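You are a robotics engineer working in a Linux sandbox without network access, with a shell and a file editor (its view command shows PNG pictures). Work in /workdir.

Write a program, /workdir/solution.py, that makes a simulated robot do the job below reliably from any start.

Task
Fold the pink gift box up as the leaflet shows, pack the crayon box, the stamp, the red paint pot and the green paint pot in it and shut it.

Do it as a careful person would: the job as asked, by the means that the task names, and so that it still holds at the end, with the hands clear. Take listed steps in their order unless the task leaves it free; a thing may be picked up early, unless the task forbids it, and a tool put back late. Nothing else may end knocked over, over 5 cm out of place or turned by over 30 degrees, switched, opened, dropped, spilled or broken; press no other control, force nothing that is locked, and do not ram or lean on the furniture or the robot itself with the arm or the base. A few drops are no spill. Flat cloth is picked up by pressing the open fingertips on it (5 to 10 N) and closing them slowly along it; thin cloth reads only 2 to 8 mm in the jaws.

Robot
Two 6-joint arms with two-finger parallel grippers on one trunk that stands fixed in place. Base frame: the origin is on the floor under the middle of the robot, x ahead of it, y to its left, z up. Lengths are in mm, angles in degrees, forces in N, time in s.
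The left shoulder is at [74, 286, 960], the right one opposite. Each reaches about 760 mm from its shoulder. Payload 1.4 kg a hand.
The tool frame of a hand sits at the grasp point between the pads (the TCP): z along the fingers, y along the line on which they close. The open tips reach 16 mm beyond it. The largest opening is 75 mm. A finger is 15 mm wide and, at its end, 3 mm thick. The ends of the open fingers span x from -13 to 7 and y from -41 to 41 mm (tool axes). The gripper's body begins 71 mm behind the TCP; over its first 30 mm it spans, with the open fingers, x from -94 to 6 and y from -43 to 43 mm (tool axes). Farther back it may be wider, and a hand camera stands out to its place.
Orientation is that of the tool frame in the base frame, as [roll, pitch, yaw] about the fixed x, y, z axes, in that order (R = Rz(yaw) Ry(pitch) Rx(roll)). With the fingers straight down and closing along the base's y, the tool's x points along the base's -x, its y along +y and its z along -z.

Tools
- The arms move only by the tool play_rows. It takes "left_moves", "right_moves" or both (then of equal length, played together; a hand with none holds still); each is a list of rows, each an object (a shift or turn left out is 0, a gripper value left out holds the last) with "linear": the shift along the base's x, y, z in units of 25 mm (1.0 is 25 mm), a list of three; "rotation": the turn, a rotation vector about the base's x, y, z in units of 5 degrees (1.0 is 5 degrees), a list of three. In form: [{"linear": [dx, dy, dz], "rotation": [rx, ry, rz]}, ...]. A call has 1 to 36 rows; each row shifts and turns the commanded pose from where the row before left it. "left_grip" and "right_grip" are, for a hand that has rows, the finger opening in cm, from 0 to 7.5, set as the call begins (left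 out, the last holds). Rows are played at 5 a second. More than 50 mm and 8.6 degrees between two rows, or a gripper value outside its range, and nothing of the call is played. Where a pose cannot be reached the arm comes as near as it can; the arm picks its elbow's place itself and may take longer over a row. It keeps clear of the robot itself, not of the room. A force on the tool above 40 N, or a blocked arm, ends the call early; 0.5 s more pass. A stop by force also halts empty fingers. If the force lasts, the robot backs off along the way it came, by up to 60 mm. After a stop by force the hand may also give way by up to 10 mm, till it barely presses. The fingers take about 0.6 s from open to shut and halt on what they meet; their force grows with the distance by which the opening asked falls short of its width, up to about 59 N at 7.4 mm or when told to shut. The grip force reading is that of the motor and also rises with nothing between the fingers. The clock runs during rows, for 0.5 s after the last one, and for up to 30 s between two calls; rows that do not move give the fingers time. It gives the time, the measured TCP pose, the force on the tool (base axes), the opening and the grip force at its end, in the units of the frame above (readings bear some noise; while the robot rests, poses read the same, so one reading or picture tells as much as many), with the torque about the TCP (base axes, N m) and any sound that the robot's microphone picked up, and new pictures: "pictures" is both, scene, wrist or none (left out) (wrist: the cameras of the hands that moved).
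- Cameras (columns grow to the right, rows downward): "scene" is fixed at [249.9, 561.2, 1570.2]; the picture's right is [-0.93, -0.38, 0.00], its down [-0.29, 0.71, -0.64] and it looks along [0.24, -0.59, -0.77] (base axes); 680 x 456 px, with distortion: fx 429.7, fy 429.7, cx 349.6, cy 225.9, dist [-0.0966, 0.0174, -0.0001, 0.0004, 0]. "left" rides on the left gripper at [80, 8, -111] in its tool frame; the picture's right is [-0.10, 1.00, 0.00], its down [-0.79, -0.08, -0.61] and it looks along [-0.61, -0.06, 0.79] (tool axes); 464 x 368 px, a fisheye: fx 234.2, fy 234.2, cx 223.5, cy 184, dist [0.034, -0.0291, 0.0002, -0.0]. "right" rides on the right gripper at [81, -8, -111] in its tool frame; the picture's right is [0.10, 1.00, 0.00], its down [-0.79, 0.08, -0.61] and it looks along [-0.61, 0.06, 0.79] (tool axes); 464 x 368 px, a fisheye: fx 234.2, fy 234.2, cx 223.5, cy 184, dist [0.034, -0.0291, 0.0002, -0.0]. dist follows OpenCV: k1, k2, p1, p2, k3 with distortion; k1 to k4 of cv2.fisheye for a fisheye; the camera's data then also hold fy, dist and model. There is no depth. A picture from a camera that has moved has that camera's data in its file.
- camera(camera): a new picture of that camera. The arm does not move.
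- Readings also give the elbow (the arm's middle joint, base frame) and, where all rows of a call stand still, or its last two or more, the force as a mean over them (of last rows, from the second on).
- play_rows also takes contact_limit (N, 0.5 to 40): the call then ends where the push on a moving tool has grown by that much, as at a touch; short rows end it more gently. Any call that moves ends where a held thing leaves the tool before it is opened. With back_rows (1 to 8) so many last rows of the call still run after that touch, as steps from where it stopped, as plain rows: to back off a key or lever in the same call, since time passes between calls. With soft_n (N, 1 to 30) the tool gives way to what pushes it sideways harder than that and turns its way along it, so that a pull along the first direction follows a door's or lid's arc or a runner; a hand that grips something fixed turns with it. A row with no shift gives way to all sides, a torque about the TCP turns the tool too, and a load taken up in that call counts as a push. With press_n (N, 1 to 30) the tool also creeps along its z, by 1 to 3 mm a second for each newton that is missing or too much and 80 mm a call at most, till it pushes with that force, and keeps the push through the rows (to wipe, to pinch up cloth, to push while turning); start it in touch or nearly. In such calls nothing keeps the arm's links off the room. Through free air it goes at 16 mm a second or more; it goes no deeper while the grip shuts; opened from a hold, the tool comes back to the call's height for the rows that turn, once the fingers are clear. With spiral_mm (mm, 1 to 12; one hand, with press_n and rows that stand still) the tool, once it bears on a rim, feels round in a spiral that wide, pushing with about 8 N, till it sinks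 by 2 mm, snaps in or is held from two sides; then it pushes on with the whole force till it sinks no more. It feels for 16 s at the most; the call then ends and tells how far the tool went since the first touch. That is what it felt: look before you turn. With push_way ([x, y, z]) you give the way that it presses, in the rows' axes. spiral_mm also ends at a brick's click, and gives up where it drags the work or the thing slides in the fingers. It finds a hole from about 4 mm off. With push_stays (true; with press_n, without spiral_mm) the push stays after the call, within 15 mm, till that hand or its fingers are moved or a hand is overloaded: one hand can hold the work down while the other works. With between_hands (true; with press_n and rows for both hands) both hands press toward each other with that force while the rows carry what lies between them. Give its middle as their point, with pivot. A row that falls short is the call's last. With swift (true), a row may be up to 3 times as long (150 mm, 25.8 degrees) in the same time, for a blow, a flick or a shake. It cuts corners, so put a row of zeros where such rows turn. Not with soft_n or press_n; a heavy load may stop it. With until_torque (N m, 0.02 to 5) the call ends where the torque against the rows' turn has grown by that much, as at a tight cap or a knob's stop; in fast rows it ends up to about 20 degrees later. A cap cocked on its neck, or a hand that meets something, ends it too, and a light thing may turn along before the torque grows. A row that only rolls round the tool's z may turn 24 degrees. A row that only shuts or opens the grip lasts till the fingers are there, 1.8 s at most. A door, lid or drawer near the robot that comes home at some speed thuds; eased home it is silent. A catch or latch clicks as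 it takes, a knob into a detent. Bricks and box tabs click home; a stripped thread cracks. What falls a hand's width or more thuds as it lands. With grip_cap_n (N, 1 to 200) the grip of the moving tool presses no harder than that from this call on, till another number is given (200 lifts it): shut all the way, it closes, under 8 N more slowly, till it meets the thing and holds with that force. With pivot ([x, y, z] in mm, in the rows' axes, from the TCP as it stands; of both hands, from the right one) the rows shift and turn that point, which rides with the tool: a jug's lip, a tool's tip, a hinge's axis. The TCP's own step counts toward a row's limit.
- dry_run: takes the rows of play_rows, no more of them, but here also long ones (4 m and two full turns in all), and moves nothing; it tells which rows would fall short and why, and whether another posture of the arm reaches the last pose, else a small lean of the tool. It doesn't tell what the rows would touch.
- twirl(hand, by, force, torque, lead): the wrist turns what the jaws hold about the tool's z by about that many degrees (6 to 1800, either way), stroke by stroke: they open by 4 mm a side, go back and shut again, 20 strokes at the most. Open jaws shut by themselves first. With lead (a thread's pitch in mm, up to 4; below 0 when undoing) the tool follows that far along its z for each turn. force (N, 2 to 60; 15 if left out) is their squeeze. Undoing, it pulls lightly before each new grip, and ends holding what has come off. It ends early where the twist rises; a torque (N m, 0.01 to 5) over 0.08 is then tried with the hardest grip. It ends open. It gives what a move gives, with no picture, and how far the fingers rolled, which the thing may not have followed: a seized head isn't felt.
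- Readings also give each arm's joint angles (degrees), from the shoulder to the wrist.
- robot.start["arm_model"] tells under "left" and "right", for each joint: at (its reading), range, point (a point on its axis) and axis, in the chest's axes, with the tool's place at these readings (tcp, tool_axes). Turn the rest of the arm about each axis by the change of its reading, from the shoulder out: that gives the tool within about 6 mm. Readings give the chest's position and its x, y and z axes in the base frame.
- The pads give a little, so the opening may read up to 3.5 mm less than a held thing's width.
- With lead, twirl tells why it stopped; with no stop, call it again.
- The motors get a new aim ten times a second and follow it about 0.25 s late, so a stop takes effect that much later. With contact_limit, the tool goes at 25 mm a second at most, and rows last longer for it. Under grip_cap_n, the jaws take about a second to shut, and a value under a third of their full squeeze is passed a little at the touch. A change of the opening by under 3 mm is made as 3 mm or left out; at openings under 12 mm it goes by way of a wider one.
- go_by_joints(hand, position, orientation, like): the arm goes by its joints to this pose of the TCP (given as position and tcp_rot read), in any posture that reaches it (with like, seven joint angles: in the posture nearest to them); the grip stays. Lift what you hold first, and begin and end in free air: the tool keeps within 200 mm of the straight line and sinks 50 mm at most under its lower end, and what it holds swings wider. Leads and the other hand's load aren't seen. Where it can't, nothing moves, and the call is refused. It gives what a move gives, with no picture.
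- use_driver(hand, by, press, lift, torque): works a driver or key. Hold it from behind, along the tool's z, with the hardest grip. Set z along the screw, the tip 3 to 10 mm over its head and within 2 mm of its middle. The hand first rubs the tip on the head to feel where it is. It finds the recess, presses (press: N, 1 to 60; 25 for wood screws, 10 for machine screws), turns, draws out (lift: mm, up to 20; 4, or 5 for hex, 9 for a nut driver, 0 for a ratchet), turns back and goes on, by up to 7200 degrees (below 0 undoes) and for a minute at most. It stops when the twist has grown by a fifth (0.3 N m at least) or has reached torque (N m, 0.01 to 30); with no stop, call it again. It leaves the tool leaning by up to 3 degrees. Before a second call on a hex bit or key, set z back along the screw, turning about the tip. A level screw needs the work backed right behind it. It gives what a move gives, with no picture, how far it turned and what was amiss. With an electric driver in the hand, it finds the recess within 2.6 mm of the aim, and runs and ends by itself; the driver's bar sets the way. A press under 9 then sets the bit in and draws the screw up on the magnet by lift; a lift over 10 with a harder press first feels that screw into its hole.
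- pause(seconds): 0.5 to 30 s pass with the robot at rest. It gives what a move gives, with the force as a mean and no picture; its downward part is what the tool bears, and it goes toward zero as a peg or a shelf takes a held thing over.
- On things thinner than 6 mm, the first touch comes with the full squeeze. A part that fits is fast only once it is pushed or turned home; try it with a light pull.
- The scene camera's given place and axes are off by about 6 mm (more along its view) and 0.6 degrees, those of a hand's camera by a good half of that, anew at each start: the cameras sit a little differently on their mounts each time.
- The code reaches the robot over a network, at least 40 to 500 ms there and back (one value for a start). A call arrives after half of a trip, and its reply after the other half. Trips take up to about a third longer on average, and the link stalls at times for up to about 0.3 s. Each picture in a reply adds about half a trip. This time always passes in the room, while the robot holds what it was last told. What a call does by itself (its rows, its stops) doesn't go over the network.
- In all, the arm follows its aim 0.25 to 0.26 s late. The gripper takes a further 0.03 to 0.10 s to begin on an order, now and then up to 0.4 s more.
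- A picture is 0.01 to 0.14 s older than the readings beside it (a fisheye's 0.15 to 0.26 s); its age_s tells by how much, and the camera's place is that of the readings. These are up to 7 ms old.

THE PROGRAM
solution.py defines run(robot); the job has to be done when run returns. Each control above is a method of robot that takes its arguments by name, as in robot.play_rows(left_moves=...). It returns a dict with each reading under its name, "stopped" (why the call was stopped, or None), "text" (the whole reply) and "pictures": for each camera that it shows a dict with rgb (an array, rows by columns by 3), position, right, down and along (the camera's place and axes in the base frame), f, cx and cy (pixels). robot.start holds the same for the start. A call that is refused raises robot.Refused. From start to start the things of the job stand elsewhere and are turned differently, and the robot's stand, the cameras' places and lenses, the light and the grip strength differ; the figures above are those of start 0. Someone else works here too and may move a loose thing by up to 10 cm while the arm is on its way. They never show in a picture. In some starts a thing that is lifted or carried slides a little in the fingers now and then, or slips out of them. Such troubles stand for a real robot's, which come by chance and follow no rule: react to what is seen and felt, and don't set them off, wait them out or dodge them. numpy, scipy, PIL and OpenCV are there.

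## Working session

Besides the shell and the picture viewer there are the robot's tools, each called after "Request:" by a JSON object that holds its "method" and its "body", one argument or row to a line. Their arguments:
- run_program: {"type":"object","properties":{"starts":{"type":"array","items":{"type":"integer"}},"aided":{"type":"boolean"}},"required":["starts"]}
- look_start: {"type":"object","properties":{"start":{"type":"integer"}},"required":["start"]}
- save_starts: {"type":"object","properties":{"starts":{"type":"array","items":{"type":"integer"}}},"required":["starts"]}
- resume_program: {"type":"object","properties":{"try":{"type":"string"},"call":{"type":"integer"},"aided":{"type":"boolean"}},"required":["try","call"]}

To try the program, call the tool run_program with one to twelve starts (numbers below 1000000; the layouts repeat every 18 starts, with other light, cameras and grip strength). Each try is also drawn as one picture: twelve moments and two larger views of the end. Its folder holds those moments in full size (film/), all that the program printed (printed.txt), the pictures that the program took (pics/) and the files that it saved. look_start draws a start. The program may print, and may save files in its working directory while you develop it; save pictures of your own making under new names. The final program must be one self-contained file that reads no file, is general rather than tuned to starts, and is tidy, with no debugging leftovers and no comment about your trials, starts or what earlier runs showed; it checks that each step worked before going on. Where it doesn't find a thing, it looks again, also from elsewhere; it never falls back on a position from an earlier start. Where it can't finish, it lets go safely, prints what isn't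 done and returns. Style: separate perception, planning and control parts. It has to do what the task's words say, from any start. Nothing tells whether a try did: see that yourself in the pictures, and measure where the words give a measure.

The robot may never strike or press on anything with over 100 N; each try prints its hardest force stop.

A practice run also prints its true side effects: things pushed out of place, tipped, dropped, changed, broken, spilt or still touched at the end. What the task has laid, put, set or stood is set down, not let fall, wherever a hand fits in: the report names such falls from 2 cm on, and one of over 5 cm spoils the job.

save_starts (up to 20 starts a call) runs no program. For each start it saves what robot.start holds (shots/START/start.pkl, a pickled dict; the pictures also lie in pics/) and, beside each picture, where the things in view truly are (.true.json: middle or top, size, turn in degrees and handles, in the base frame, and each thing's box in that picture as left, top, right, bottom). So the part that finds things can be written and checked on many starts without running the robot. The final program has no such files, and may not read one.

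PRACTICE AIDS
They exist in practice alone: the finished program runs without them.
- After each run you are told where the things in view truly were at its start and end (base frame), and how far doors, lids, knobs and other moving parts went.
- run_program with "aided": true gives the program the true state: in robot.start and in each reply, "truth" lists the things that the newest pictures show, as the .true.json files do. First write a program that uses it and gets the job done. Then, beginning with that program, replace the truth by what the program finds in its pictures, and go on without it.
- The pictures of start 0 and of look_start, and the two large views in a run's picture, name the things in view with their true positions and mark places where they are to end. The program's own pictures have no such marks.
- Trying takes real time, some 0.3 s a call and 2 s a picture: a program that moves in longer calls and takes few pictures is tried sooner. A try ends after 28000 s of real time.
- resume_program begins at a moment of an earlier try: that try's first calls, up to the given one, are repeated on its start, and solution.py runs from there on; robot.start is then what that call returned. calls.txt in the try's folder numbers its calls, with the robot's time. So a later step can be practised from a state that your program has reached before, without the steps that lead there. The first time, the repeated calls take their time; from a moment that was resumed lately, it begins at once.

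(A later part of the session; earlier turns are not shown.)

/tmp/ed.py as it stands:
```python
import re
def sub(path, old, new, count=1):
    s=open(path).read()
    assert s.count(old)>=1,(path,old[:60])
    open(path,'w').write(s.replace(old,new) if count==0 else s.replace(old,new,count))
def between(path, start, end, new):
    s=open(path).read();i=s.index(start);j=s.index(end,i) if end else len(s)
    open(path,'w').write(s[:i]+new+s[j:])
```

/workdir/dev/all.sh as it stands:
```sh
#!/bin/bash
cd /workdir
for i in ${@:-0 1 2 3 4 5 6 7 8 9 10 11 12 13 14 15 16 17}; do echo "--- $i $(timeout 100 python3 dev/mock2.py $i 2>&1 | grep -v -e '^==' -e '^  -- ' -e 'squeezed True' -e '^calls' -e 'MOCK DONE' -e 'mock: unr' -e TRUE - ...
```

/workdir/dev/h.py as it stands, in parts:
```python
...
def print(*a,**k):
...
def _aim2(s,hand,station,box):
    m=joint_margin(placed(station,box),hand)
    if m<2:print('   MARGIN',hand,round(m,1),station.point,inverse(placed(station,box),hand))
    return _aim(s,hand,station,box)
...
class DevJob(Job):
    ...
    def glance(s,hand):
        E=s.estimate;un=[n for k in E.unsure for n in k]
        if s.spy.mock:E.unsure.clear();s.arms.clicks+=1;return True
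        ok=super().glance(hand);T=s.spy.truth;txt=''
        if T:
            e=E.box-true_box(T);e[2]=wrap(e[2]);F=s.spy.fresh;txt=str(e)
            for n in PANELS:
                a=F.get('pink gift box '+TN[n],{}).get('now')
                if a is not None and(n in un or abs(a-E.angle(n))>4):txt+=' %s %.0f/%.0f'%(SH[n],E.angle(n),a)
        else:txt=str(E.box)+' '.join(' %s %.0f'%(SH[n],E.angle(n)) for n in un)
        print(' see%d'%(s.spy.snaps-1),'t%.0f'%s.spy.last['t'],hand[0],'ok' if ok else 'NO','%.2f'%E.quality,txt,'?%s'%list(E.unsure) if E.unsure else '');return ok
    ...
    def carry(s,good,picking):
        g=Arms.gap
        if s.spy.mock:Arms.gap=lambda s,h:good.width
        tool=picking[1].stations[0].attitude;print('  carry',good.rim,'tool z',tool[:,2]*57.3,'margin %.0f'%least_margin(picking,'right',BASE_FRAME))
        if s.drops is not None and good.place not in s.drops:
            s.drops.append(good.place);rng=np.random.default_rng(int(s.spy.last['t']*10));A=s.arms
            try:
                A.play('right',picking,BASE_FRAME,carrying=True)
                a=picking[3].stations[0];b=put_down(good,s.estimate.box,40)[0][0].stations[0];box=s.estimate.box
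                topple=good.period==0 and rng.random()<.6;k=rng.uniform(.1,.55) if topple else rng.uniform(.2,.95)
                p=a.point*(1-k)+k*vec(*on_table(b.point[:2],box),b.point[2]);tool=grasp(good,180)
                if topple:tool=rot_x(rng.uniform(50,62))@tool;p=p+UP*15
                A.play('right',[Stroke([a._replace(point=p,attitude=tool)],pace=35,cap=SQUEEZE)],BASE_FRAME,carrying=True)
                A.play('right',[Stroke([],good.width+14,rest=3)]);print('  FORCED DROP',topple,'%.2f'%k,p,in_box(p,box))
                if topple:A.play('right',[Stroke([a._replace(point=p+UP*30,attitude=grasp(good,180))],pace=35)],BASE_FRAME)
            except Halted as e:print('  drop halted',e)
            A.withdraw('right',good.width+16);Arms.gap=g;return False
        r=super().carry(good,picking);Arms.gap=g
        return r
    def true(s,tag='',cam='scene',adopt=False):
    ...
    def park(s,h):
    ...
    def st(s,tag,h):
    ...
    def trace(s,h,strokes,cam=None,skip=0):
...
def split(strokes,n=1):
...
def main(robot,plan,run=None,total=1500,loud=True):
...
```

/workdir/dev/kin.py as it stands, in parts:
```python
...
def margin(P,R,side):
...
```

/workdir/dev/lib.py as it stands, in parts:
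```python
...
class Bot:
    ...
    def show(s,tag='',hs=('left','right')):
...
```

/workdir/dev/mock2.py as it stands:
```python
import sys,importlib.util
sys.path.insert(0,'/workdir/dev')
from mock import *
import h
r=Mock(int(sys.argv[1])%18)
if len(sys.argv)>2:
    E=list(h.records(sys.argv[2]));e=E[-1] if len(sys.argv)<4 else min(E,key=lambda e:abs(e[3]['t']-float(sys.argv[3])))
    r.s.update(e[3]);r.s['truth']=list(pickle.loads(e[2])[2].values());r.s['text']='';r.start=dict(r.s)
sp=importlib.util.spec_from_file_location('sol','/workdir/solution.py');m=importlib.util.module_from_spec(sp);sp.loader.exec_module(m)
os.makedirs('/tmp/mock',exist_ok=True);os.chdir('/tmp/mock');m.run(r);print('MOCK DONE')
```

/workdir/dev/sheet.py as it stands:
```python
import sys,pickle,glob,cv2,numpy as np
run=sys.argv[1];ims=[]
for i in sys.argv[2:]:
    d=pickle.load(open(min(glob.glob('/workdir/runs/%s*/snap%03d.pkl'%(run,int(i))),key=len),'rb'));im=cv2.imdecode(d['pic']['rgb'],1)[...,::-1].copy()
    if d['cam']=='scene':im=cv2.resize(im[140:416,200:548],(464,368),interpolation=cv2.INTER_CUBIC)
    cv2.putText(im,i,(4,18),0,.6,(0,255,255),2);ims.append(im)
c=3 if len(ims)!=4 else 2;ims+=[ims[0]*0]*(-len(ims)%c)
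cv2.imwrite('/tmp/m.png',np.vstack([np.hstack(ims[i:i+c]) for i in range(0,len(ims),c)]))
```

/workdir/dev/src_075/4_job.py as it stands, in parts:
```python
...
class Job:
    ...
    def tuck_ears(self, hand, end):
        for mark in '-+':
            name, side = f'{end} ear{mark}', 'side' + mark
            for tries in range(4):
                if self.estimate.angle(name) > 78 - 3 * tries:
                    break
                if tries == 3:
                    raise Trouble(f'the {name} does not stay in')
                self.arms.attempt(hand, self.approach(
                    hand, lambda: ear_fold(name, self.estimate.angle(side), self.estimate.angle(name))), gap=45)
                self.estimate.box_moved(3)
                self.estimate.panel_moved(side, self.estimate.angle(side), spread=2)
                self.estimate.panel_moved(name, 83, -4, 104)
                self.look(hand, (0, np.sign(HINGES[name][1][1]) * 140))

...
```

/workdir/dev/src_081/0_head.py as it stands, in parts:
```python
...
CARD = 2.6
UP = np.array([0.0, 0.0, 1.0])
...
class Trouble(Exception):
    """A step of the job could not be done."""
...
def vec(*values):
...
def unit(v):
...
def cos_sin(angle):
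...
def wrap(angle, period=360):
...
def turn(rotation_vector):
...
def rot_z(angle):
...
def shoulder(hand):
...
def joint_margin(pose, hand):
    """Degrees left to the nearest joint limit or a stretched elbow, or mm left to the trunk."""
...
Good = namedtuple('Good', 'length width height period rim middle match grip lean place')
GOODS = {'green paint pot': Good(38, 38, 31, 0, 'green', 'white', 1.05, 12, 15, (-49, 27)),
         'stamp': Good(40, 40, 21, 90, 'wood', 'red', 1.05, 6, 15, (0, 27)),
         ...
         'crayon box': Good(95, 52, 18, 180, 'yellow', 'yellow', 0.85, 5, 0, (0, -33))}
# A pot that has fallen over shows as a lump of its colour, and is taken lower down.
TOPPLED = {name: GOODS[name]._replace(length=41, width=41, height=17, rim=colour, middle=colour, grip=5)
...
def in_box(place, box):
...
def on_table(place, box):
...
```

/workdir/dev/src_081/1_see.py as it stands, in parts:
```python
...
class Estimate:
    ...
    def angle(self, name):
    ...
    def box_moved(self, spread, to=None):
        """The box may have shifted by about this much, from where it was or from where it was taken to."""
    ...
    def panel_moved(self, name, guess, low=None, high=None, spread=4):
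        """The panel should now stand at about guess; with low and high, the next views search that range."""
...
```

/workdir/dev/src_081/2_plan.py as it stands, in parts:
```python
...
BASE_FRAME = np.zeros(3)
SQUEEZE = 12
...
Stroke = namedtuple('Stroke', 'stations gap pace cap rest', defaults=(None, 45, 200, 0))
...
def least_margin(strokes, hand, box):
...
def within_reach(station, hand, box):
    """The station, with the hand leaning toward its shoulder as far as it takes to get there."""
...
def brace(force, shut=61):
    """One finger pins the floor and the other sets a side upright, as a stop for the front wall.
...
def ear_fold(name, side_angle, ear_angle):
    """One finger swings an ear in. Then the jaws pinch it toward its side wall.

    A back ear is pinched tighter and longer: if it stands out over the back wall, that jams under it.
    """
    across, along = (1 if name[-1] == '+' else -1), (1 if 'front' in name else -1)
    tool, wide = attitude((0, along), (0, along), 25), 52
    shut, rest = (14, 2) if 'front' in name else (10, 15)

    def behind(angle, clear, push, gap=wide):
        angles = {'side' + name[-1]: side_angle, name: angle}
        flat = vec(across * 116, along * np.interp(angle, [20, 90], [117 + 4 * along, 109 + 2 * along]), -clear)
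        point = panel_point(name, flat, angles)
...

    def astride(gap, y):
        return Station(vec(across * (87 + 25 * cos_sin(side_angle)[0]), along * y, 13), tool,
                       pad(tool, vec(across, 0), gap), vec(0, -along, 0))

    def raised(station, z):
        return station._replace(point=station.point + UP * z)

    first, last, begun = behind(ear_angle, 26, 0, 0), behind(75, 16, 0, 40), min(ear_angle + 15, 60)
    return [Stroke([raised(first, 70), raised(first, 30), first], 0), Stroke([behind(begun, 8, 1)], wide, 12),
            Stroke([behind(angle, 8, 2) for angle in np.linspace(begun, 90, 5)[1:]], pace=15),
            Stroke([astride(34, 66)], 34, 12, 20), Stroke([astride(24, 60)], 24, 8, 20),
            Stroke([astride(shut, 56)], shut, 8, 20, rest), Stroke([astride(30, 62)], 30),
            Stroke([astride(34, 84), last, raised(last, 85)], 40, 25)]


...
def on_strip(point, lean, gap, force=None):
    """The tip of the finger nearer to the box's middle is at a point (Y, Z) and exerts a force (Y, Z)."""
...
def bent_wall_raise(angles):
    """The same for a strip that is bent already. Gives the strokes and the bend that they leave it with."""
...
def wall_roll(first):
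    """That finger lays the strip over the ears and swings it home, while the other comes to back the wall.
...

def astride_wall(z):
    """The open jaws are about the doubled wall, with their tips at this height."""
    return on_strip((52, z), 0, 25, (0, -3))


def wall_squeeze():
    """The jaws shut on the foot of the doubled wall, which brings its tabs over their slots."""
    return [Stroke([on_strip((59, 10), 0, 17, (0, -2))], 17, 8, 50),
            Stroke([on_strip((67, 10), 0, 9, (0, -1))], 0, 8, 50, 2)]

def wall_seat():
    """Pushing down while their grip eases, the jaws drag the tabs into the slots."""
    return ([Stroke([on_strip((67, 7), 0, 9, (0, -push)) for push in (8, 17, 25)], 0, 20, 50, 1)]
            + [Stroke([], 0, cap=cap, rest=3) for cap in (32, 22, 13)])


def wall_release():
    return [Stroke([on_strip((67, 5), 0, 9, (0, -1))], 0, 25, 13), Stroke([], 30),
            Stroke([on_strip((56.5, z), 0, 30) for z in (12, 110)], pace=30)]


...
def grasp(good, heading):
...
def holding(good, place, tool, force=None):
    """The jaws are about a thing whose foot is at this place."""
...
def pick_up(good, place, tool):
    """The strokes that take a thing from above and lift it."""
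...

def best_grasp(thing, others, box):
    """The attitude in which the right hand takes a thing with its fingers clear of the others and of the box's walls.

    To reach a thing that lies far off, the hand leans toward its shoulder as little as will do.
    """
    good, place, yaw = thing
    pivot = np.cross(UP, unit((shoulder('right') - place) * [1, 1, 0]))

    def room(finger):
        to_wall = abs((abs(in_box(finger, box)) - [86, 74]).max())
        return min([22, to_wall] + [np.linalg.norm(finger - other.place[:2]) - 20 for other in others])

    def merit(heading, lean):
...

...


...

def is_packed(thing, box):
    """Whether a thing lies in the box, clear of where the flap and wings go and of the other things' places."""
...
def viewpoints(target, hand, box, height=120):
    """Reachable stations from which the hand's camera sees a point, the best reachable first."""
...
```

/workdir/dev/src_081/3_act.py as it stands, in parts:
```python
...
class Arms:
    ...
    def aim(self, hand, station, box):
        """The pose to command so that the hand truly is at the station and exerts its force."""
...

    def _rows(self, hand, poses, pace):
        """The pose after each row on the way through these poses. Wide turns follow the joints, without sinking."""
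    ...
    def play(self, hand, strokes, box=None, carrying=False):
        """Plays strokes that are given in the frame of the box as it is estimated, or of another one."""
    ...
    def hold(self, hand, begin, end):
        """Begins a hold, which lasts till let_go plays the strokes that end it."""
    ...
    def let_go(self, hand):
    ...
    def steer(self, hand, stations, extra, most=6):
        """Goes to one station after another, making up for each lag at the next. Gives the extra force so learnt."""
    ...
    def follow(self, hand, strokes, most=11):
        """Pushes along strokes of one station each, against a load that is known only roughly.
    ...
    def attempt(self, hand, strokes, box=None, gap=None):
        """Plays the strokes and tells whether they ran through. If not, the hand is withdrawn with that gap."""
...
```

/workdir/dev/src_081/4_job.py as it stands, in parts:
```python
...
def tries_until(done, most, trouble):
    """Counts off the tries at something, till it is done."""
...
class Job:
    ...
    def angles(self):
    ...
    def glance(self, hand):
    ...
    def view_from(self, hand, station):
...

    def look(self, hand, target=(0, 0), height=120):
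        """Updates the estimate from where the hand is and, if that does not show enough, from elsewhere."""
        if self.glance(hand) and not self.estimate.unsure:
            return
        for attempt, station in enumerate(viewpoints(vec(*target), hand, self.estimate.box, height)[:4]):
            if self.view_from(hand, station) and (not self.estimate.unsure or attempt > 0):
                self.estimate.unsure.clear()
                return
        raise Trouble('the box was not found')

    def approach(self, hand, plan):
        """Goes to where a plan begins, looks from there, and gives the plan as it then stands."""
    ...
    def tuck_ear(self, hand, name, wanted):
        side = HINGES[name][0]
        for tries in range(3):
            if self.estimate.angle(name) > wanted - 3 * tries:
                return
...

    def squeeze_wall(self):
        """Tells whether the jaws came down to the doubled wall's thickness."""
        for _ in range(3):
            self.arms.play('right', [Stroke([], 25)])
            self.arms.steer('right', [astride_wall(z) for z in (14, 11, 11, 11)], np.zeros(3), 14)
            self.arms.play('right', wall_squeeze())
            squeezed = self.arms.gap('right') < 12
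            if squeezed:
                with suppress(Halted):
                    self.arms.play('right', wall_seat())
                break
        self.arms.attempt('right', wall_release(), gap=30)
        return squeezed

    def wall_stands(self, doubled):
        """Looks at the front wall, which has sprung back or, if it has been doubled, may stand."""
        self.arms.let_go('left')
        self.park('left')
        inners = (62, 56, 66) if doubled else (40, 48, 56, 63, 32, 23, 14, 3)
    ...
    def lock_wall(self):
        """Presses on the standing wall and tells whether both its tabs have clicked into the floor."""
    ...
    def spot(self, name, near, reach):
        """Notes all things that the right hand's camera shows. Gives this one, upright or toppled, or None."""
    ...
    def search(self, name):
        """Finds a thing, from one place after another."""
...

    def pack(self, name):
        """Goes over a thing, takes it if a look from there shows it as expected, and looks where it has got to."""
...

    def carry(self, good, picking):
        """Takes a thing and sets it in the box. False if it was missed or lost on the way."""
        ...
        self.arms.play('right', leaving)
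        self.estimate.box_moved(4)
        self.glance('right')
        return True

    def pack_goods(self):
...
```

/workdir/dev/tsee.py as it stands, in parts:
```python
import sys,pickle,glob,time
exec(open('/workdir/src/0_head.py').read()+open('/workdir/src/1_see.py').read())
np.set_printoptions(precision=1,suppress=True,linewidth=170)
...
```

```bash
cd /workdir; cat > /tmp/e1.py <<'E'
import sys;sys.path.insert(0,'/tmp')
from ed import *
P,J,H='src/2_plan.py','src/4_job.py','src/0_head.py'
sub(P,'''def astride_wall(z):
    """The open jaws are about the doubled wall, with their tips at this height."""
    return on_strip((52, z), 0, 25, (0, -3))


def wall_squeeze():
    """The jaws shut on the foot of the doubled wall, which brings its tabs over their slots."""
    return [Stroke([on_strip((59, 10), 0, 17, (0, -2))], 17, 8, 50),
''','''def astride_wall(z, gap):
    """The open jaws are about the doubled wall, the outer one backing it, with their tips at this height."""
    return on_strip((77 - gap, z), 0, gap, (0, -3))


def wall_squeeze(gap):
    """From this gap the jaws shut on the foot of the doubled wall, which brings its tabs over their slots."""
    if gap < 17:
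        return [Stroke([], 0, cap=50, rest=4)]
    return [Stroke([on_strip((59, 10), 0, 17, (0, -2))], 17, 8, 50),
''')
sub(P,'''            + [Stroke([], 0, cap=cap, rest=3) for cap in (32, 22, 13)])


def wall_release():
    return [Stroke([on_strip((67, 5), 0, 9, (0, -1))], 0, 25, 13), Stroke([], 30),
            Stroke([on_strip((56.5, z), 0, 30) for z in (12, 110)], pace=30)]
''','''            + [Stroke([], 0, cap=cap, rest=3) for cap in (32, 22, 13)]
            + [Stroke([on_strip((67, 5), 0, 9, (0, -1))], 0, 25, 13)])


def wall_release():
    return [Stroke([], 30), Stroke([on_strip((56.5, z), 0, 30) for z in (12, 110)], pace=30)]
''')
between(J,'    def squeeze_wall','    def wall_stands','''    def squeeze_wall(self):
        """Grips the wall and drags its tabs down, anew till one clicks. Tells whether the wall got doubled."""
        doubled = False
        for _ in range(4):
            gap = 14 if doubled else 25
            self.arms.play('right', [Stroke([], gap)])
            self.arms.steer('right', [astride_wall(z, gap) for z in (14, 11, 11, 11)], np.zeros(3), 14)
            self.arms.play('right', wall_squeeze(gap))
            doubled = self.arms.gap('right') < 12
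            if doubled:
                with suppress(Halted):
                    self.arms.play('right', wall_seat())
                if self.arms.clicks:
                    break
        self.arms.attempt('right', wall_release(), gap=30)
        return doubled

''')
sub(P,'''    first, last, begun = behind(ear_angle, 26, 0, 0), behind(75, 16, 0, 40), min(ear_angle + 15, 60)
''','''    first, last, begun = behind(ear_angle, 26, 0, 0), behind(75, 16, 0, 40), min(ear_angle + 15, 60)
    looking = raised(last, 85)._replace(attitude=rot_z(24 * across * along) @ tool)
''')
sub(P,"Stroke([astride(34, 84), last, raised(last, 85)], 40, 25)]","Stroke([astride(34, 84), last, raised(last, 50), looking], 40, 25)]")
sub(P,'''    A back ear is pinched tighter and longer: if it stands out over the back wall, that jams under it.
''','''    A back ear is pinched tighter and longer: if it stands out over the back wall, that jams under it. In the end the
    camera swings out of the side wall's plane, in which an unfolded ear would not show.
''')
between(J,'    def look(self','    def approach','''    def look(self, hand, target=(0, 0), height=120):
        """Updates the estimate from where the hand is and, as long as that does not show enough, from elsewhere."""
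        shown = self.glance(hand)
        for station in viewpoints(vec(*target), hand, self.estimate.box, height)[:4]:
            if not shown or self.estimate.unsure:
                shown |= self.view_from(hand, station)
        self.estimate.unsure.clear()
        if not shown:
            raise Trouble('the box was not found')

''')
sub(J,'''        for tries in range(3):
            if self.estimate.angle(name) > wanted''','''        for tries in range(4):
            if self.estimate.angle(name) > wanted''')
# packing
between(H,"GOODS = {","# A pot that","""GOODS = {'crayon box': Good(95, 52, 18, 180, 'yellow', 'yellow', 0.85, 5, 0, (0, -33)),
         'stamp': Good(40, 40, 21, 90, 'wood', 'red', 1.05, 6, 15, (0, 27)),
         'red paint pot': Good(38, 38, 31, 0, 'red', 'white', 1.05, 12, 15, (49, 27)),
         'green paint pot': Good(38, 38, 31, 0, 'green', 'white', 1.05, 12, 15, (-49, 27))}
""")
between(P,'def best_grasp','def is_packed','''def best_grasp(thing, headings, others, box, margin):
    """The heading and attitude in which the right hand takes a thing, clear of the others and of the box's walls.

    To reach a thing that lies far off, the hand leans toward its shoulder as little as leaves its joints a margin.
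    """
    good, place, _ = thing
    pivot = np.cross(UP, unit((shoulder('right') - place) * [1, 1, 0]))

    def room(finger):
        to_wall = abs((abs(in_box(finger, box)) - [86, 74]).max())
        return min([22, to_wall] + [np.linalg.norm(finger - other.place[:2]) - 20 for other in others])

    def merit(heading, lean, tool):
        fingers = place[:2] + np.outer([-1, 1], cos_sin(heading + 90)) * (good.width / 2 + 14)
        reach = np.interp(margin(pick_up(good, place, tool)), [-10, 7, 18, 50], [-100, 7, 18, 22])
        return min(map(room, fingers)) + reach - abs(wrap(heading - 180)) / 45 - 1.5 * lean

    choices = [(heading, lean, turn(lean * pivot) @ grasp(good, heading))
               for heading in headings for lean in range(0, 19, 3)]
    heading, _, tool = max(choices, key=lambda choice: merit(*choice))
    return heading, tool


def put_down(good, box, gap):
    """The strokes that set a thing, held with this gap, at its place in the box, and those that leave it there.

    It comes in straight over the front wall, so that it passes over nothing that is packed.
    """
    def over(z, force=None, y=good.place[1]):
        return holding(good, vec(good.place[0], y, CARD + z), grasp(good, 0), force)

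    return ([Stroke([over(62, y=90), over(62)], pace=35, cap=SQUEEZE),
             Stroke([over(12), over(0, -2.5 * UP)], pace=18, cap=SQUEEZE, rest=1)],
            [Stroke([over(0)], max(gap, good.width) + 9, rest=1),
             Stroke([over(35), within_reach(over(70), 'right', box)], pace=30, rest=1)])


''')
sub('src/3_act.py','''    def _rows(self''','''    def margin(self, hand, strokes, box):
        """The least margin that the joints are left with in the poses to command."""
        return min(joint_margin(self.aim(hand, station, box), hand) for stroke in strokes for station in stroke.stations)

    def _rows(self''')
between(J,'    def pack(self','    def carry(self','''    def choose_grasp(self, name, headings):
        others = [thing for other, thing in self.seen.items() if other != name]
        return best_grasp(self.seen[name], headings, others, self.estimate.box,
                          lambda strokes: self.arms.margin('right', strokes, BASE_FRAME))

    def pack(self, name):
        """Goes over a thing, takes it if a look from there shows it as expected, and looks where it has got to.

        What has slipped is taken anew and set down, even if it has fallen into its place.
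        """
        thing, slipped = self.seen.get(name) or self.search(name), False
        for _ in tries_until(lambda: is_packed(thing, self.estimate.box) and not slipped, 10,
                             f'the {name} could not be packed'):
            heading, tool = self.choose_grasp(name, thing.yaw + np.arange(0, 360, thing.good.period or 30))
            self.arms.attempt('right', pick_up(thing.good, thing.place, tool)[:1], BASE_FRAME)
            found = self.spot(name, thing.place, 40)
            turned = wrap(found.yaw - thing.yaw, thing.good.period) if found and thing.good.period else 0
            if found and np.linalg.norm(found.place - thing.place) < 25 and abs(turned) < 20:
                good, place, _ = found
                _, tool = self.choose_grasp(name, [heading + turned])
                slipped = not self.carry(good, pick_up(good, place - UP * 4 * slipped, tool))
                found = self.spot(name, place if slipped else vec(*on_table(good.place, self.estimate.box), CARD), 40)
            thing = found or self.search(name)

''')
sub(J,'''        self.estimate.box_moved(4)
        self.glance('right')
        return True
''','''        self.estimate.box_moved(4)
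        self.look('right', (0, 30))
        return True
''')
E
python /tmp/e1.py && cp dev/harness_solution.py solution.py && sed -i "s/if s.spy.mock:E.unsure.clear();s.arms.clicks+=1;return True/if s.spy.mock:E.unsure.clear();s.arms.clicks+=1;return True/" dev/h.py && dev/all.sh 0 5 9 11 13 15
```

```text
--- 0   carry yellow tool z [  6.  -0. -57.] margin 23
   MARGIN right -56.5 [ 427. -302.   64.] [  -0.4   33.4   98.    63.6   88.5 -174.5]
  carry wood tool z [ 14.7  -1.6 -55.3] margin 58
   MARGIN right -8.7 [ 510. -264.   70.] [   4.3   49.2   68.7   71.    77.9 -126.7]
  carry red tool z [ 14.6   2.6 -55.3] margin 47
  carry green tool z [ 14.6  -2.6 -55.3] margin 47
--- 5    MARGIN right -34.6 [ 434. -183.   64.] [  17.2   37.8   90.5   65.    83.  -152.6]
  carry wood tool z [ 14.6  -2.8 -55.3] margin 54
   MARGIN right -20.3 [ 519. -152.   70.] [  17.7   59.5   49.6   82.1   79.9 -138.3]
  carry red tool z [ 14.8   1.3 -55.3] margin 41
   MARGIN right -9.2 [ 513. -228.   70.] [   8.8   51.2   65.1   72.8   78.  -127.2]
  carry green tool z [ 14.3   3.8 -55.3] margin 45
--- 9    MARGIN right -54.6 [ 504. -302.   64.] [  -0.3   50.    68.9   75.9   88.  -172.6]
  carry wood tool z [ 14.7  -2.1 -55.3] margin 49
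   MARGIN right -17.3 [ 420. -338.   70.] [  -6.3   30.5  100.8   59.3   79.3 -135.3]
  carry red tool z [ 14.7   2.1 -55.3] margin 57
   MARGIN right -15.3 [ 423. -262.   70.] [   5.7   31.   100.1   59.2   79.  -133.3]
  carry green tool z [ 14.5  -3.1 -55.3] margin 56
--- 11    MARGIN right -57.3 [ 310. -309.   64.] [  -2.1   11.6  130.1   53.2   88.7 -175.3]
  carry wood tool z [ 14.7  -1.8 -55.3] margin 21
   MARGIN right -7.7 [ 394. -273.   70.] [   4.2   24.8  109.6   54.3   77.7 -125.7]
  carry red tool z [ 14.6   2.3 -55.3] margin 52
   MARGIN right -0.6 [ 392. -349.   70.] [  -8.8   24.4  110.1   52.6   76.8 -118.6]
  carry green tool z [ 14.6  -2.8 -55.3] margin 52
--- 13    MARGIN right -52.2 [ 439. -218.   64.] [  12.1   37.4   91.2   66.2   87.4 -170.2]
  carry wood tool z [ 14.8   0.5 -55.3] margin 56
   MARGIN right -5.0 [ 516. -168.   70.] [  15.9   55.4   57.1   75.6   77.3 -123. ]
  carry red tool z [ 14.1   4.6 -55.3] margin 43
   MARGIN right -24.3 [ 527. -244.   70.] [   6.6   55.8   56.7   79.4   80.7 -142.3]
  carry green tool z [ 14.8  -0.5 -55.3] margin 43
--- 15    MARGIN right -61.7 [ 455. -305.   64.] [  -0.7   39.    88.5   67.5   89.9 -179.7]
  carry wood tool z [ 14.8  -0.3 -55.3] margin 55
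   MARGIN right -13.3 [ 534. -259.   70.] [   4.7   56.6   55.1   78.2   78.6 -131.3]
  carry red tool z [ 14.3   3.8 -55.3] margin 42
   MARGIN right -2.3 [ 542. -335.   70.] [  -4.4   57.9   52.4   77.2   77.  -120.3]
  carry green tool z [ 14.8  -1.3 -55.3] margin 41
```

```bash
cd /workdir; python - <<'E'
import sys;sys.path.insert(0,'/tmp')
from ed import *
sub('dev/h.py',"    if m<2:print('   MARGIN'","    if m<2 and sys._getframe(1).f_code.co_name!='<genexpr>':print('   MARGIN'")
sub('dev/h.py',"'margin %.0f'%least_margin(picking,'right',BASE_FRAME))","'margin %.0f cmd %.0f'%(least_margin(picking,'right',BASE_FRAME),s.arms.margin('right',picking,BASE_FRAME)))")
sub('dev/all.sh',"-e TRUE","-e 'carry [wrg]' -e TRUE")
E
dev/all.sh
```

```text
--- 0   carry yellow tool z [  6.  -0. -57.] margin 23 cmd 23
--- 1   carry yellow tool z [  0.    0.  -57.3] margin 25 cmd 25
--- 2   carry yellow tool z [  0.    0.  -57.3] margin 24 cmd 24
--- 3   carry yellow tool z [  0.    0.  -57.3] margin 18 cmd 18
--- 4   carry yellow tool z [  0.    0.  -57.3] margin 21 cmd 21
--- 5   carry yellow tool z [  5.9   1.1 -57. ] margin 16 cmd 16
--- 6   carry yellow tool z [  0.    0.  -57.3] margin 39 cmd 39
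--- 7   carry yellow tool z [  0.    0.  -57.3] margin 31 cmd 31
--- 8   carry yellow tool z [  0.    0.  -57.3] margin 41 cmd 41
--- 9    MARGIN left 1.3 [-50.2   0.    2.6] [ 26.7  72.2  44.7  86.7  81.7 -71.7]
  carry yellow tool z [  0.    0.  -57.3] margin 38 cmd 38
--- 10   carry yellow tool z [  0.    0.  -57.3] margin 21 cmd 21
--- 11   carry yellow tool z [  0.    0.  -57.3] margin 35 cmd 35
--- 12   carry yellow tool z [  3.    0.4 -57.2] margin 21 cmd 21
--- 13   carry yellow tool z [  8.8   1.7 -56.6] margin 15 cmd 15
--- 14    MARGIN left 0.8 [-50.2   0.    2.6] [ 15.9  75.7  37.9  87.2  75.7 -56.8]
  carry yellow tool z [  6.    0.6 -57. ] margin 18 cmd 18
   MARGIN right -1.9 [  0.  -33.   69.6] [47.8 74.1 22.1 83.9 90.  47.8]
--- 15   carry yellow tool z [ 11.9   0.2 -56. ] margin 24 cmd 24
--- 16   carry yellow tool z [  0.    0.  -57.3] margin 16 cmd 16
--- 17   carry yellow tool z [  0.    0.  -57.3] margin 31 cmd 31
```

```bash
cd /workdir; python - <<'E'
import sys;sys.path.insert(0,'/tmp')
from ed import *
sub('src/2_plan.py',"[Stroke([over(62, y=90), over(62)], pace=35, cap=SQUEEZE),","[Stroke([over(62, y=90), within_reach(over(62), 'right', box)], pace=35, cap=SQUEEZE),")
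E
cat > solution.py <<'E'
import sys
sys.path.insert(0,'/workdir/dev')
from h import *
def plan(j):
    A=j.arms;j.watch=None
    with suppress(Halted):A.play('right',wall_seat())
    j.st('seated','right');j.true('seated','right')
    for _ in range(3):
        if A.clicks:break
        A.play('right',[Stroke([],14)])
        A.steer('right',[astride_wall(z,14) for z in (14,11,11,11)],np.zeros(3),14);j.true('regrip','right')
        A.play('right',wall_squeeze(14))
        with suppress(Halted):A.play('right',wall_seat())
        j.st('seated','right');j.true('seated','right')
    A.attempt('right',wall_release(),gap=30)
    print('stands',j.wall_stands(True));print('locked',j.lock_wall());j.true('end')
def run(robot):main(robot,plan,'081_start117',600,True)
E
timeout 60 python3 dev/mock2.py 9 2>&1 | tail -5
```

```text
   mock: unreachable 51 right [ 44. -14. 764.] [ 100.   31.  120.   44.   89. -118.]
locked True
 TRUE7 end [484. 127.  -8.] z 741.0 
calls 53 t 65.49999999999997 real 0 cpu 1
MOCK DONE
```

Request:
{"method": "resume_program", "body": {
  "try": "081_start117",
  "call": 350,
  "aided": true
}}

```text
start 117: the program ran to its end; ended at 561 s after 37 calls; force stops 0; side effects: none; picture: runs/082_start117/film.png
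truly, at the start (base frame, mm): pink gift box middle [484.0, 127.0, 741.0], turned 172.0 degrees; crayon box middle [339.0, -297.0, 757.0], turned 91.0 degrees; pink gift box inside top [484.0, 125.0, 743.0], turned 172.0 degrees; stamp middle [504.0, -302.0, 758.0], turned 82.0 degrees; red paint pot middle [420.0, -337.0, 763.0], turned 68.0 degrees; green paint pot middle [423.0, -261.0, 763.0], turned 108.0 degrees; pink gift box right back ear middle [362.0, 45.0, 741.0], turned to 0.0 degrees (shut 90.0, open 0.0); pink gift box right side middle [376.0, 143.0, 741.0], turned to 0.0 degrees (shut 90.0, open 0.0); goods board middle [424.0, -299.0, 744.0], turned 88.0 degrees; pink gift box right lid wing middle [358.0, -53.0, 741.0], turned to 0.0 degrees (shut 90.0, open 0.0); pink gift box lid flap middle [443.0, -153.0, 741.0], turned to 0.0 degrees (shut 90.0, open 0.0); pink gift box back wall middle [470.0, 29.0, 741.0], turned to -0.0 degrees (shut 90.0, open 0.0); pink gift box right front ear middle [390.0, 243.0, 741.0], turned to -0.0 degrees (shut 90.0, open 0.0); pink gift box lid middle [456.0, -64.0, 741.0], turned to 0.0 degrees (shut 90.0, open 0.0); pink gift box front wall middle [498.0, 225.0, 741.0], turned to -0.0 degrees (shut 90.0, open 0.0); pink gift box wall top middle [502.0, 251.0, 741.0], turned to -0.0 degrees (shut 90.0, open 0.0)
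truly, at the end (base frame, mm): pink gift box middle [381.0, 134.0, 742.0], turned -1.0 degrees; crayon box middle [339.0, -297.0, 757.0], turned 91.0 degrees; pink gift box inside top [381.0, 135.0, 743.0], turned -1.0 degrees; stamp middle [504.0, -302.0, 758.0], turned 82.0 degrees; red paint pot middle [420.0, -337.0, 763.0], turned 68.0 degrees; green paint pot middle [423.0, -261.0, 763.0], turned 108.0 degrees; pink gift box wall top middle [379.0, 60.0, 787.0], turned to 89.0 degrees (shut 90.0, open 0.0); pink gift box inner wall middle [379.0, 64.0, 764.0], turned to 90.1 degrees (shut 90.0, open 0.0); pink gift box front wall middle [379.0, 57.0, 764.0], turned to 89.3 degrees (shut 90.0, open 0.0); pink gift box right front ear middle [438.0, 59.0, 764.0], turned to 89.6 degrees (shut 90.0, open 0.0); pink gift box right side middle [467.0, 132.0, 764.0], turned to 89.2 degrees (shut 90.0, open 0.0); pink gift box left side middle [295.0, 135.0, 764.0], turned to 91.3 degrees (shut 90.0, open 0.0); pink gift box left lid wing middle [302.0, 331.0, 759.0], turned to 92.1 degrees (shut 90.0, open 0.0); pink gift box lid middle [384.0, 327.0, 741.0], turned to 0.0 degrees (shut 90.0, open 0.0); pink gift box left back ear middle [296.0, 234.0, 764.0], turned to 0.4 degrees (shut 90.0, open 0.0); pink gift box back wall middle [382.0, 233.0, 742.0], turned to -0.0 degrees (shut 90.0, open 0.0)
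truly, parts that move: pink gift box right back ear turns from 90 (shut) to 0 (open) degrees: 0 at the start, -10.4 to 0.3 on the way, 0.3 at the end; pink gift box right side turns from 90 (shut) to 0 (open) degrees: 0 at the start, 0 to 139.2 on the way, 89.2 at the end; pink gift box right lid wing turns from 90 (shut) to 0 (open) degrees: 0 at the start, 0 to 166.8 on the way, 91 at the end; pink gift box lid flap turns from 90 (shut) to 0 (open) degrees: 0 at the start, 0 to 111.5 on the way, 59.4 at the end; pink gift box back wall turns from 90 (shut) to 0 (open) degrees: -0 at the start, -0.4 to 0.4 on the way, -0 at the end; pink gift box right front ear turns from 90 (shut) to 0 (open) degrees: -0 at the start, -10.4 to 159.3 on the way, 89.6 at the end; pink gift box lid turns from 90 (shut) to 0 (open) degrees: 0 at the start, -0.1 to 0.1 on the way, 0 at the end; pink gift box front wall turns from 90 (shut) to 0 (open) degrees: -0 at the start, -0.1 to 90.6 on the way, 89.3 at the end
restored 0.1
   wall_seat r tip [ 6.3 74.7  4. ] lean [-0.5 -0.7] F [8.8 7.8 0.4] gap 8.3 gf 50.5 t512
 TRUE0 wall_seat [ 377.  130. -181.] z 742.0 
   seated r tip [ 7.1 73.8  3.4] lean [-0.3 -0.4] F [9.4 9.1 0.8] gap 9.0 gf 12.2 t520
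 TRUE1 seated [ 378.  130. -181.] z 742.0 top=72 inner=108
   f r [ 3. 66.  5.] lag [-3. -3.  9.] F [ 0. -3.] gap 14 gf 0
   f r [ 2. 66.  5.] lag [-2. -3.  6.] F [ 0.2 -0.8] gap 14 gf 0
   f r [-0. 64.  9.] lag [ 0. -1.  2.] F [0.2 0.5] gap 14 gf 0
   f r [-2. 62. 12.] lag [ 2.  1. -1.] F [0.2 0.9] gap 14 gf 0
 TRUE2 regrip [ 378.  132. -181.] z 741.0 top=74 inner=105
   wall_seat r tip [ 1.9 71.3 11.3] lean [ 0.4 -0. ] F [-1.6 -1.2 -0.3] gap 8.5 gf 46.5 t529
 TRUE3 wall_seat [ 379.  133. -181.] z 742.0 top=75
   >> 19 heard: click, click
   seated r tip [ 3.1 73.1  3.4] lean [ 0.3 -0.1] F [8.6 9.3 1.4] gap 9.2 gf 12.3 t537
 TRUE4 seated [ 379.  132. -181.] z 742.0 top=81 inner=99
   wall_release r tip [ 3.1 73.1  3.4] lean [ 0.3 -0.1] F [8.6 9.3 1.4] gap 9.2 gf 12.3 t537
 TRUE5 wall_release [ 379.  132. -181.] z 742.0 
 see6 t549 r ok 0.88 [-8.9  5.2  1.1] front 90/89 top 76/81 inner 103/98 fe- 85/90 fe+ 84/90 
stands True
 see7 t554 r ok 0.74 [-10.    5.7   1. ] top 76/81 inner 103/98 fe- 85/90 fe+ 84/90 
locked True
 TRUE8 end [ 381.  134. -181.] z 742.0 top=89 inner=90
calls 37 t 560.2 real 105 cpu 1
```

```bash
cd /workdir; cat > solution.py <<'E'
import sys
sys.path.insert(0,'/workdir/dev')
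from h import *
import h
def plan(j):
    A=j.arms;j.watch=None
    A.attempt('right',wall_release(),gap=30)
    print('stands',j.wall_stands(True));j.park('right');j.true('sprung')
    A.let_go('left');j.hold('left',brace(30));j.estimate.panel_moved('side+',89)
    an=j.angles();strokes,bend=bent_wall_raise(an);print('bend',bend)
    A.play('right',strokes[:1]);j.trace('right',split(strokes[1:],2),'right')
    j.watch=('right',1)
    print('rolled',A.follow('right',wall_roll(100)));j.watch=None
    print(j.squeeze_wall())
def run(robot):main(robot,plan,'081_start117',600,True)
E
timeout 60 python3 dev/mock2.py 9 2>&1 | tail -2
```

```text
calls 34 t 43.59999999999999 real 0 cpu 1
MOCK DONE
```

Request:
{"method": "resume_program", "body": {
  "try": "081_start117",
  "call": 350,
  "aided": true
}}

```text
start 117: the program ran to its end; ended at 629 s after 102 calls; force stops 0; side effects: gift box is still touched; picture: runs/083_start117/film.png
truly, at the start (base frame, mm): pink gift box middle [484.0, 127.0, 741.0], turned 172.0 degrees; crayon box middle [339.0, -297.0, 757.0], turned 91.0 degrees; pink gift box inside top [484.0, 125.0, 743.0], turned 172.0 degrees; stamp middle [504.0, -302.0, 758.0], turned 82.0 degrees; red paint pot middle [420.0, -337.0, 763.0], turned 68.0 degrees; green paint pot middle [423.0, -261.0, 763.0], turned 108.0 degrees; pink gift box right back ear middle [362.0, 45.0, 741.0], turned to 0.0 degrees (shut 90.0, open 0.0); pink gift box right side middle [376.0, 143.0, 741.0], turned to 0.0 degrees (shut 90.0, open 0.0); goods board middle [424.0, -299.0, 744.0], turned 88.0 degrees; pink gift box right lid wing middle [358.0, -53.0, 741.0], turned to 0.0 degrees (shut 90.0, open 0.0); pink gift box lid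 flap middle [443.0, -153.0, 741.0], turned to 0.0 degrees (shut 90.0, open 0.0); pink gift box back wall middle [470.0, 29.0, 741.0], turned to -0.0 degrees (shut 90.0, open 0.0); pink gift box right front ear middle [390.0, 243.0, 741.0], turned to -0.0 degrees (shut 90.0, open 0.0); pink gift box lid middle [456.0, -64.0, 741.0], turned to 0.0 degrees (shut 90.0, open 0.0); pink gift box front wall middle [498.0, 225.0, 741.0], turned to -0.0 degrees (shut 90.0, open 0.0); pink gift box wall top middle [502.0, 251.0, 741.0], turned to -0.0 degrees (shut 90.0, open 0.0)
truly, at the end (base frame, mm): pink gift box middle [379.0, 121.0, 741.0], turned -1.0 degrees; crayon box middle [339.0, -297.0, 757.0], turned 91.0 degrees; pink gift box inside top [379.0, 123.0, 743.0], turned -1.0 degrees; stamp middle [504.0, -302.0, 758.0], turned 82.0 degrees; red paint pot middle [420.0, -337.0, 763.0], turned 68.0 degrees; green paint pot middle [423.0, -261.0, 763.0], turned 108.0 degrees; pink gift box left back ear middle [295.0, 222.0, 764.0], turned to 0.4 degrees (shut 90.0, open 0.0); pink gift box left side middle [292.0, 123.0, 764.0], turned to 88.4 degrees (shut 90.0, open 0.0); pink gift box wall top middle [378.0, 48.0, 788.0], turned to 73.2 degrees (shut 90.0, open 0.0); pink gift box back wall middle [382.0, 220.0, 742.0], turned to 0.0 degrees (shut 90.0, open 0.0); pink gift box inner wall middle [378.0, 51.0, 766.0], turned to 105.6 degrees (shut 90.0, open 0.0); pink gift box front wall middle [378.0, 44.0, 764.0], turned to 89.6 degrees (shut 90.0, open 0.0); pink gift box left front ear middle [319.0, 49.0, 765.0], turned to 89.6 degrees (shut 90.0, open 0.0); pink gift box right front ear middle [436.0, 46.0, 765.0], turned to 89.6 degrees (shut 90.0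, open 0.0); pink gift box left lid wing middle [302.0, 319.0, 759.0], turned to 92.0 degrees (shut 90.0, open 0.0); pink gift box right side middle [466.0, 119.0, 764.0], turned to 88.4 degrees (shut 90.0, open 0.0)
truly, parts that move: pink gift box right back ear turns from 90 (shut) to 0 (open) degrees: 0 at the start, 0 to 0.4 on the way, 0.4 at the end; pink gift box right side turns from 90 (shut) to 0 (open) degrees: 0 at the start, 0 to 92.2 on the way, 88.4 at the end; pink gift box right lid wing turns from 90 (shut) to 0 (open) degrees: 0 at the start, 0 to 90.9 on the way, 90.9 at the end; pink gift box lid flap turns from 90 (shut) to 0 (open) degrees: 0 at the start, 0 to 59.3 on the way, 59.3 at the end; pink gift box back wall turns from 90 (shut) to 0 (open) degrees: -0 at the start, -0 to 0.1 on the way, 0 at the end; pink gift box right front ear turns from 90 (shut) to 0 (open) degrees: -0 at the start, -0 to 111.4 on the way, 89.6 at the end; pink gift box lid turns from 90 (shut) to 0 (open) degrees: 0 at the start, -0.2 to 0.1 on the way, -0.1 at the end; pink gift box front wall turns from 90 (shut) to 0 (open) degrees: -0 at the start, -0 to 90.9 on the way, 89.6 at the end
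.7 -17.6] gap 32 gf 8
 TRUE15  [ 380.  121. -181.] z 741.0 front=86 top=38 inner=79
   f r [ 1. 45. 37.] lag [ -1.   5. -10.] F [ -3.4 -17.7] gap 32 gf 8
 TRUE16  [ 380.  121. -181.] z 741.0 
   f r [ 1. 45. 37.] lag [ -1.   5. -10.] F [ -3.1 -17.7] gap 32 gf 8
 TRUE17  [ 380.  121. -181.] z 741.0 front=87
   f r [ 0. 45. 37.] lag [-0.  5. -9.] F [ -2.8 -17.8] gap 32 gf 8
 TRUE18  [ 380.  121. -181.] z 741.0 
   f r [ 1. 44. 37.] lag [-1.  6. -9.] F [ -2.6 -17.8] gap 32 gf 8
 TRUE19  [ 380.  121. -181.] z 741.0 front=88
   f r [-0. 45. 36.] lag [ 0.  5. -9.] F [ -2.3 -17.9] gap 32 gf 9
 TRUE20  [ 380.  121. -181.] z 741.0 fe+=90
   f r [-1. 45. 36.] lag [ 1.  5. -8.] F [ -2.1 -17.9] gap 32 gf 7
 TRUE21  [ 380.  121. -181.] z 741.0 front=89 inner=80
rolled False
   f r [ 1. 47. 36.] lag [ -1.   5. -22.] F [ 0. -3.] gap 27 gf 26
   f r [ 1. 47. 35.] lag [ -1.   5. -24.] F [-0.7 -8.1] gap 27 gf 23
   f r [ 1. 47. 34.] lag [ -1.   5. -23.] F [ -1.5 -13.7] gap 27 gf 20
   f r [ 1. 47. 33.] lag [ -1.   5. -22.] F [ -1.9 -16.9] gap 26 gf 17
   f r [-2. 50. 15.] lag [ 2.  2. -1.] F [ 0. -3.] gap 25 gf 0
   f r [-1. 51. 10.] lag [1. 1. 1.] F [ 0.2 -3.2] gap 25 gf 0
   f r [-0. 51.  7.] lag [0. 1. 4.] F [ 0.3 -2.8] gap 25 gf 0
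   f r [-0. 51.  7.] lag [0. 1. 4.] F [ 0.7 -1.7] gap 25 gf 0
   wall_seat r tip [ 2.1 71.5  6.1] lean [0.2 0.1] F [-2.9 -3.5  0.1] gap 8.5 gf 45.3 t585
 TRUE22 wall_seat [ 380.  121. -181.] z 741.0 top=67 inner=113 s-=88 s+=88 fe-=90
   f r [-1. 62.  4.] lag [ 1.  1. 10.] F [ 0. -3.] gap 14 gf 1
   f r [-1. 62.  5.] lag [1. 1. 6.] F [ 0.7 -0.3] gap 14 gf 1
   f r [-1. 62.  6.] lag [1. 1. 5.] F [1.1 1.3] gap 14 gf 1
   f r [ 1. 63. 12.] lag [-1.  0. -1.] F [1.4 2.6] gap 14 gf 1
   wall_seat r tip [ 3.9 73.2 13.2] lean [-0.1 -0.1] F [ 0.1 -0.5  0.3] gap 8.5 gf 45.7 t601
 TRUE23 wall_seat [ 380.  121. -181.] z 741.0 top=72 inner=108
   f r [ 1. 65.  6.] lag [-1. -2.  8.] F [ 0. -3.] gap 14 gf 0
   f r [ 1. 65.  6.] lag [-1. -2.  5.] F [ 0.2 -0.9] gap 14 gf 0
   f r [ 1. 65.  7.] lag [-1. -2.  4.] F [0.3 0.2] gap 14 gf 0
   f r [ 1. 64. 11.] lag [-1. -1.  0.] F [0.3 1.1] gap 14 gf 0
   wall_seat r tip [ 3.8 72.3 11.7] lean [-0.2  0. ] F [-1.4 -1.5  0.3] gap 8.5 gf 47.8 t618
 TRUE24 wall_seat [ 379.  121. -181.] z 741.0 top=73 inner=107
   wall_release r tip [ 4.3 73.1  3.5] lean [0.1 0.1] F [ 7.5  6.6 -0.6] gap 9.2 gf 12.4 t626
 TRUE25 wall_release [ 379.  121. -181.] z 741.0 top=74 inner=106
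  squeezed True
True
calls 102 t 629.4 real 360 cpu 2
```

```bash
cd /workdir; head -42 runs/083_start117/printed.txt | cut -c1-140; python dev/sheet.py 083_start117 3 4 5 7 10 21
```

```text
restored 0.1
   wall_release r tip [ 6.3 74.7  4. ] lean [-0.5 -0.7] F [8.8 7.8 0.4] gap 8.3 gf 50.5 t512
 TRUE0 wall_release [ 377.  130. -181.] z 742.0 
 see1 t526 r ok 0.75 [-14.6   9.5  -0.3] front 47/52 top 54/52 inner 54/60 s+ 88/83 
stands False
 TRUE2 sprung [ 381.  121. -181.] z 742.0 flap=59 s-=83 s+=83
 see3 t534 l ok 0.85 [-13.6   4.5  -0.2] front 46/52 inner 51/60 s+ 88/83 
bend 136.27393866814012
   s0 r tip [  5.3 101.   42.7] lean [-0.  22.2] F [7.3 5.  0.6] gap 45.7 gf 0.0 t543
 TRUE4  [ 380.  121. -181.] z 741.0 front=51 top=52 inner=60 s+=85 fe-=82 fe+=83
   s1 r tip [ 5.  86.3 40.4] lean [-0.2 22.2] F [4.6 3.3 4.4] gap 45.7 gf 0.4 t544
 TRUE5  [ 380.  121. -181.] z 741.0 front=68 top=53 s-=86 fe-=101 fe+=90
   s2 r tip [ 4.2 73.5 34.1] lean [-0.3 22.8] F [6.7 5.7 7.8] gap 45.7 gf 0.9 t546
 TRUE6  [ 380.  121. -181.] z 741.0 front=79 top=56 s-=92 s+=89 fe-=111 fe+=98
   f r [ 2. 51. 42.] lag [-2. -1. -2.] F [-1.  -9.9] gap 37 gf 1
 TRUE7  [ 380.  121. -181.] z 741.0 inner=60 fe-=110 fe+=95
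   f r [ 1. 49. 43.] lag [-1.  0. -6.] F [-1.4 -9.9] gap 34 gf 0
 TRUE8  [ 380.  121. -181.] z 741.0 
   f r [ 1. 48. 42.] lag [ -1.   1. -10.] F [ -2.1 -10.6] gap 34 gf 0
 TRUE9  [ 380.  121. -181.] z 741.0 s+=88 fe+=93
   f r [ 1. 48. 41.] lag [-1.  1. -9.] F [ -2.9 -13.2] gap 34 gf 0
 TRUE10  [ 380.  121. -181.] z 741.0 top=54 inner=62 fe+=91
   f r [ 1. 48. 41.] lag [-1.  2. -9.] F [ -3.6 -15.5] gap 34 gf 0
 TRUE11  [ 380.  121. -181.] z 741.0 front=81 top=53 inner=63 s+=86 fe+=88
   f r [ 1. 47. 40.] lag [-1.  2. -8.] F [ -4.2 -17.7] gap 34 gf 0
 TRUE12  [ 380.  121. -181.] z 741.0 
   f r [ 1. 46. 40.] lag [-1.  3. -7.] F [ -4.3 -18.6] gap 34 gf 0
 TRUE13  [ 380.  121. -181.] z 741.0 front=82 top=51 inner=65
   f r [ 1. 46. 39.] lag [-1.  4. -7.] F [ -4.  -18.6] gap 34 gf 1
 TRUE14  [ 380.  121. -181.] z 741.0 
   f r [ 1. 45. 38.] lag [ -1.   5. -10.] F [ -3.7 -17.6] gap 32 gf 8
 TRUE15  [ 380.  121. -181.] z 741.0 front=86 top=38 inner=79
   f r [ 1. 45. 37.] lag [ -1.   5. -10.] F [ -3.4 -17.7] gap 32 gf 8
 TRUE16  [ 380.  121. -181.] z 741.0 
   f r [ 1. 45. 37.] lag [ -1.   5. -10.] F [ -3.1 -17.7] gap 32 gf 8
 TRUE17  [ 380.  121. -181.] z 741.0 front=87
   f r [ 0. 45. 37.] lag [-0.  5. -9.] F [ -2.8 -17.8] gap 32 gf 8
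 TRUE18  [ 380.  121. -181.] z 741.0 
   f r [ 1. 44. 37.] lag [-1.  6. -9.] F [ -2.6 -17.8] gap 32 gf 8
 TRUE19  [ 380.  121. -181.] z 741.0 front=88
   f r [-0. 45. 36.] lag [ 0.  5. -9.] F [ -2.3 -17.9] gap 32 gf 9
 TRUE20  [ 380.  121. -181.] z 741.0 fe+=90
```

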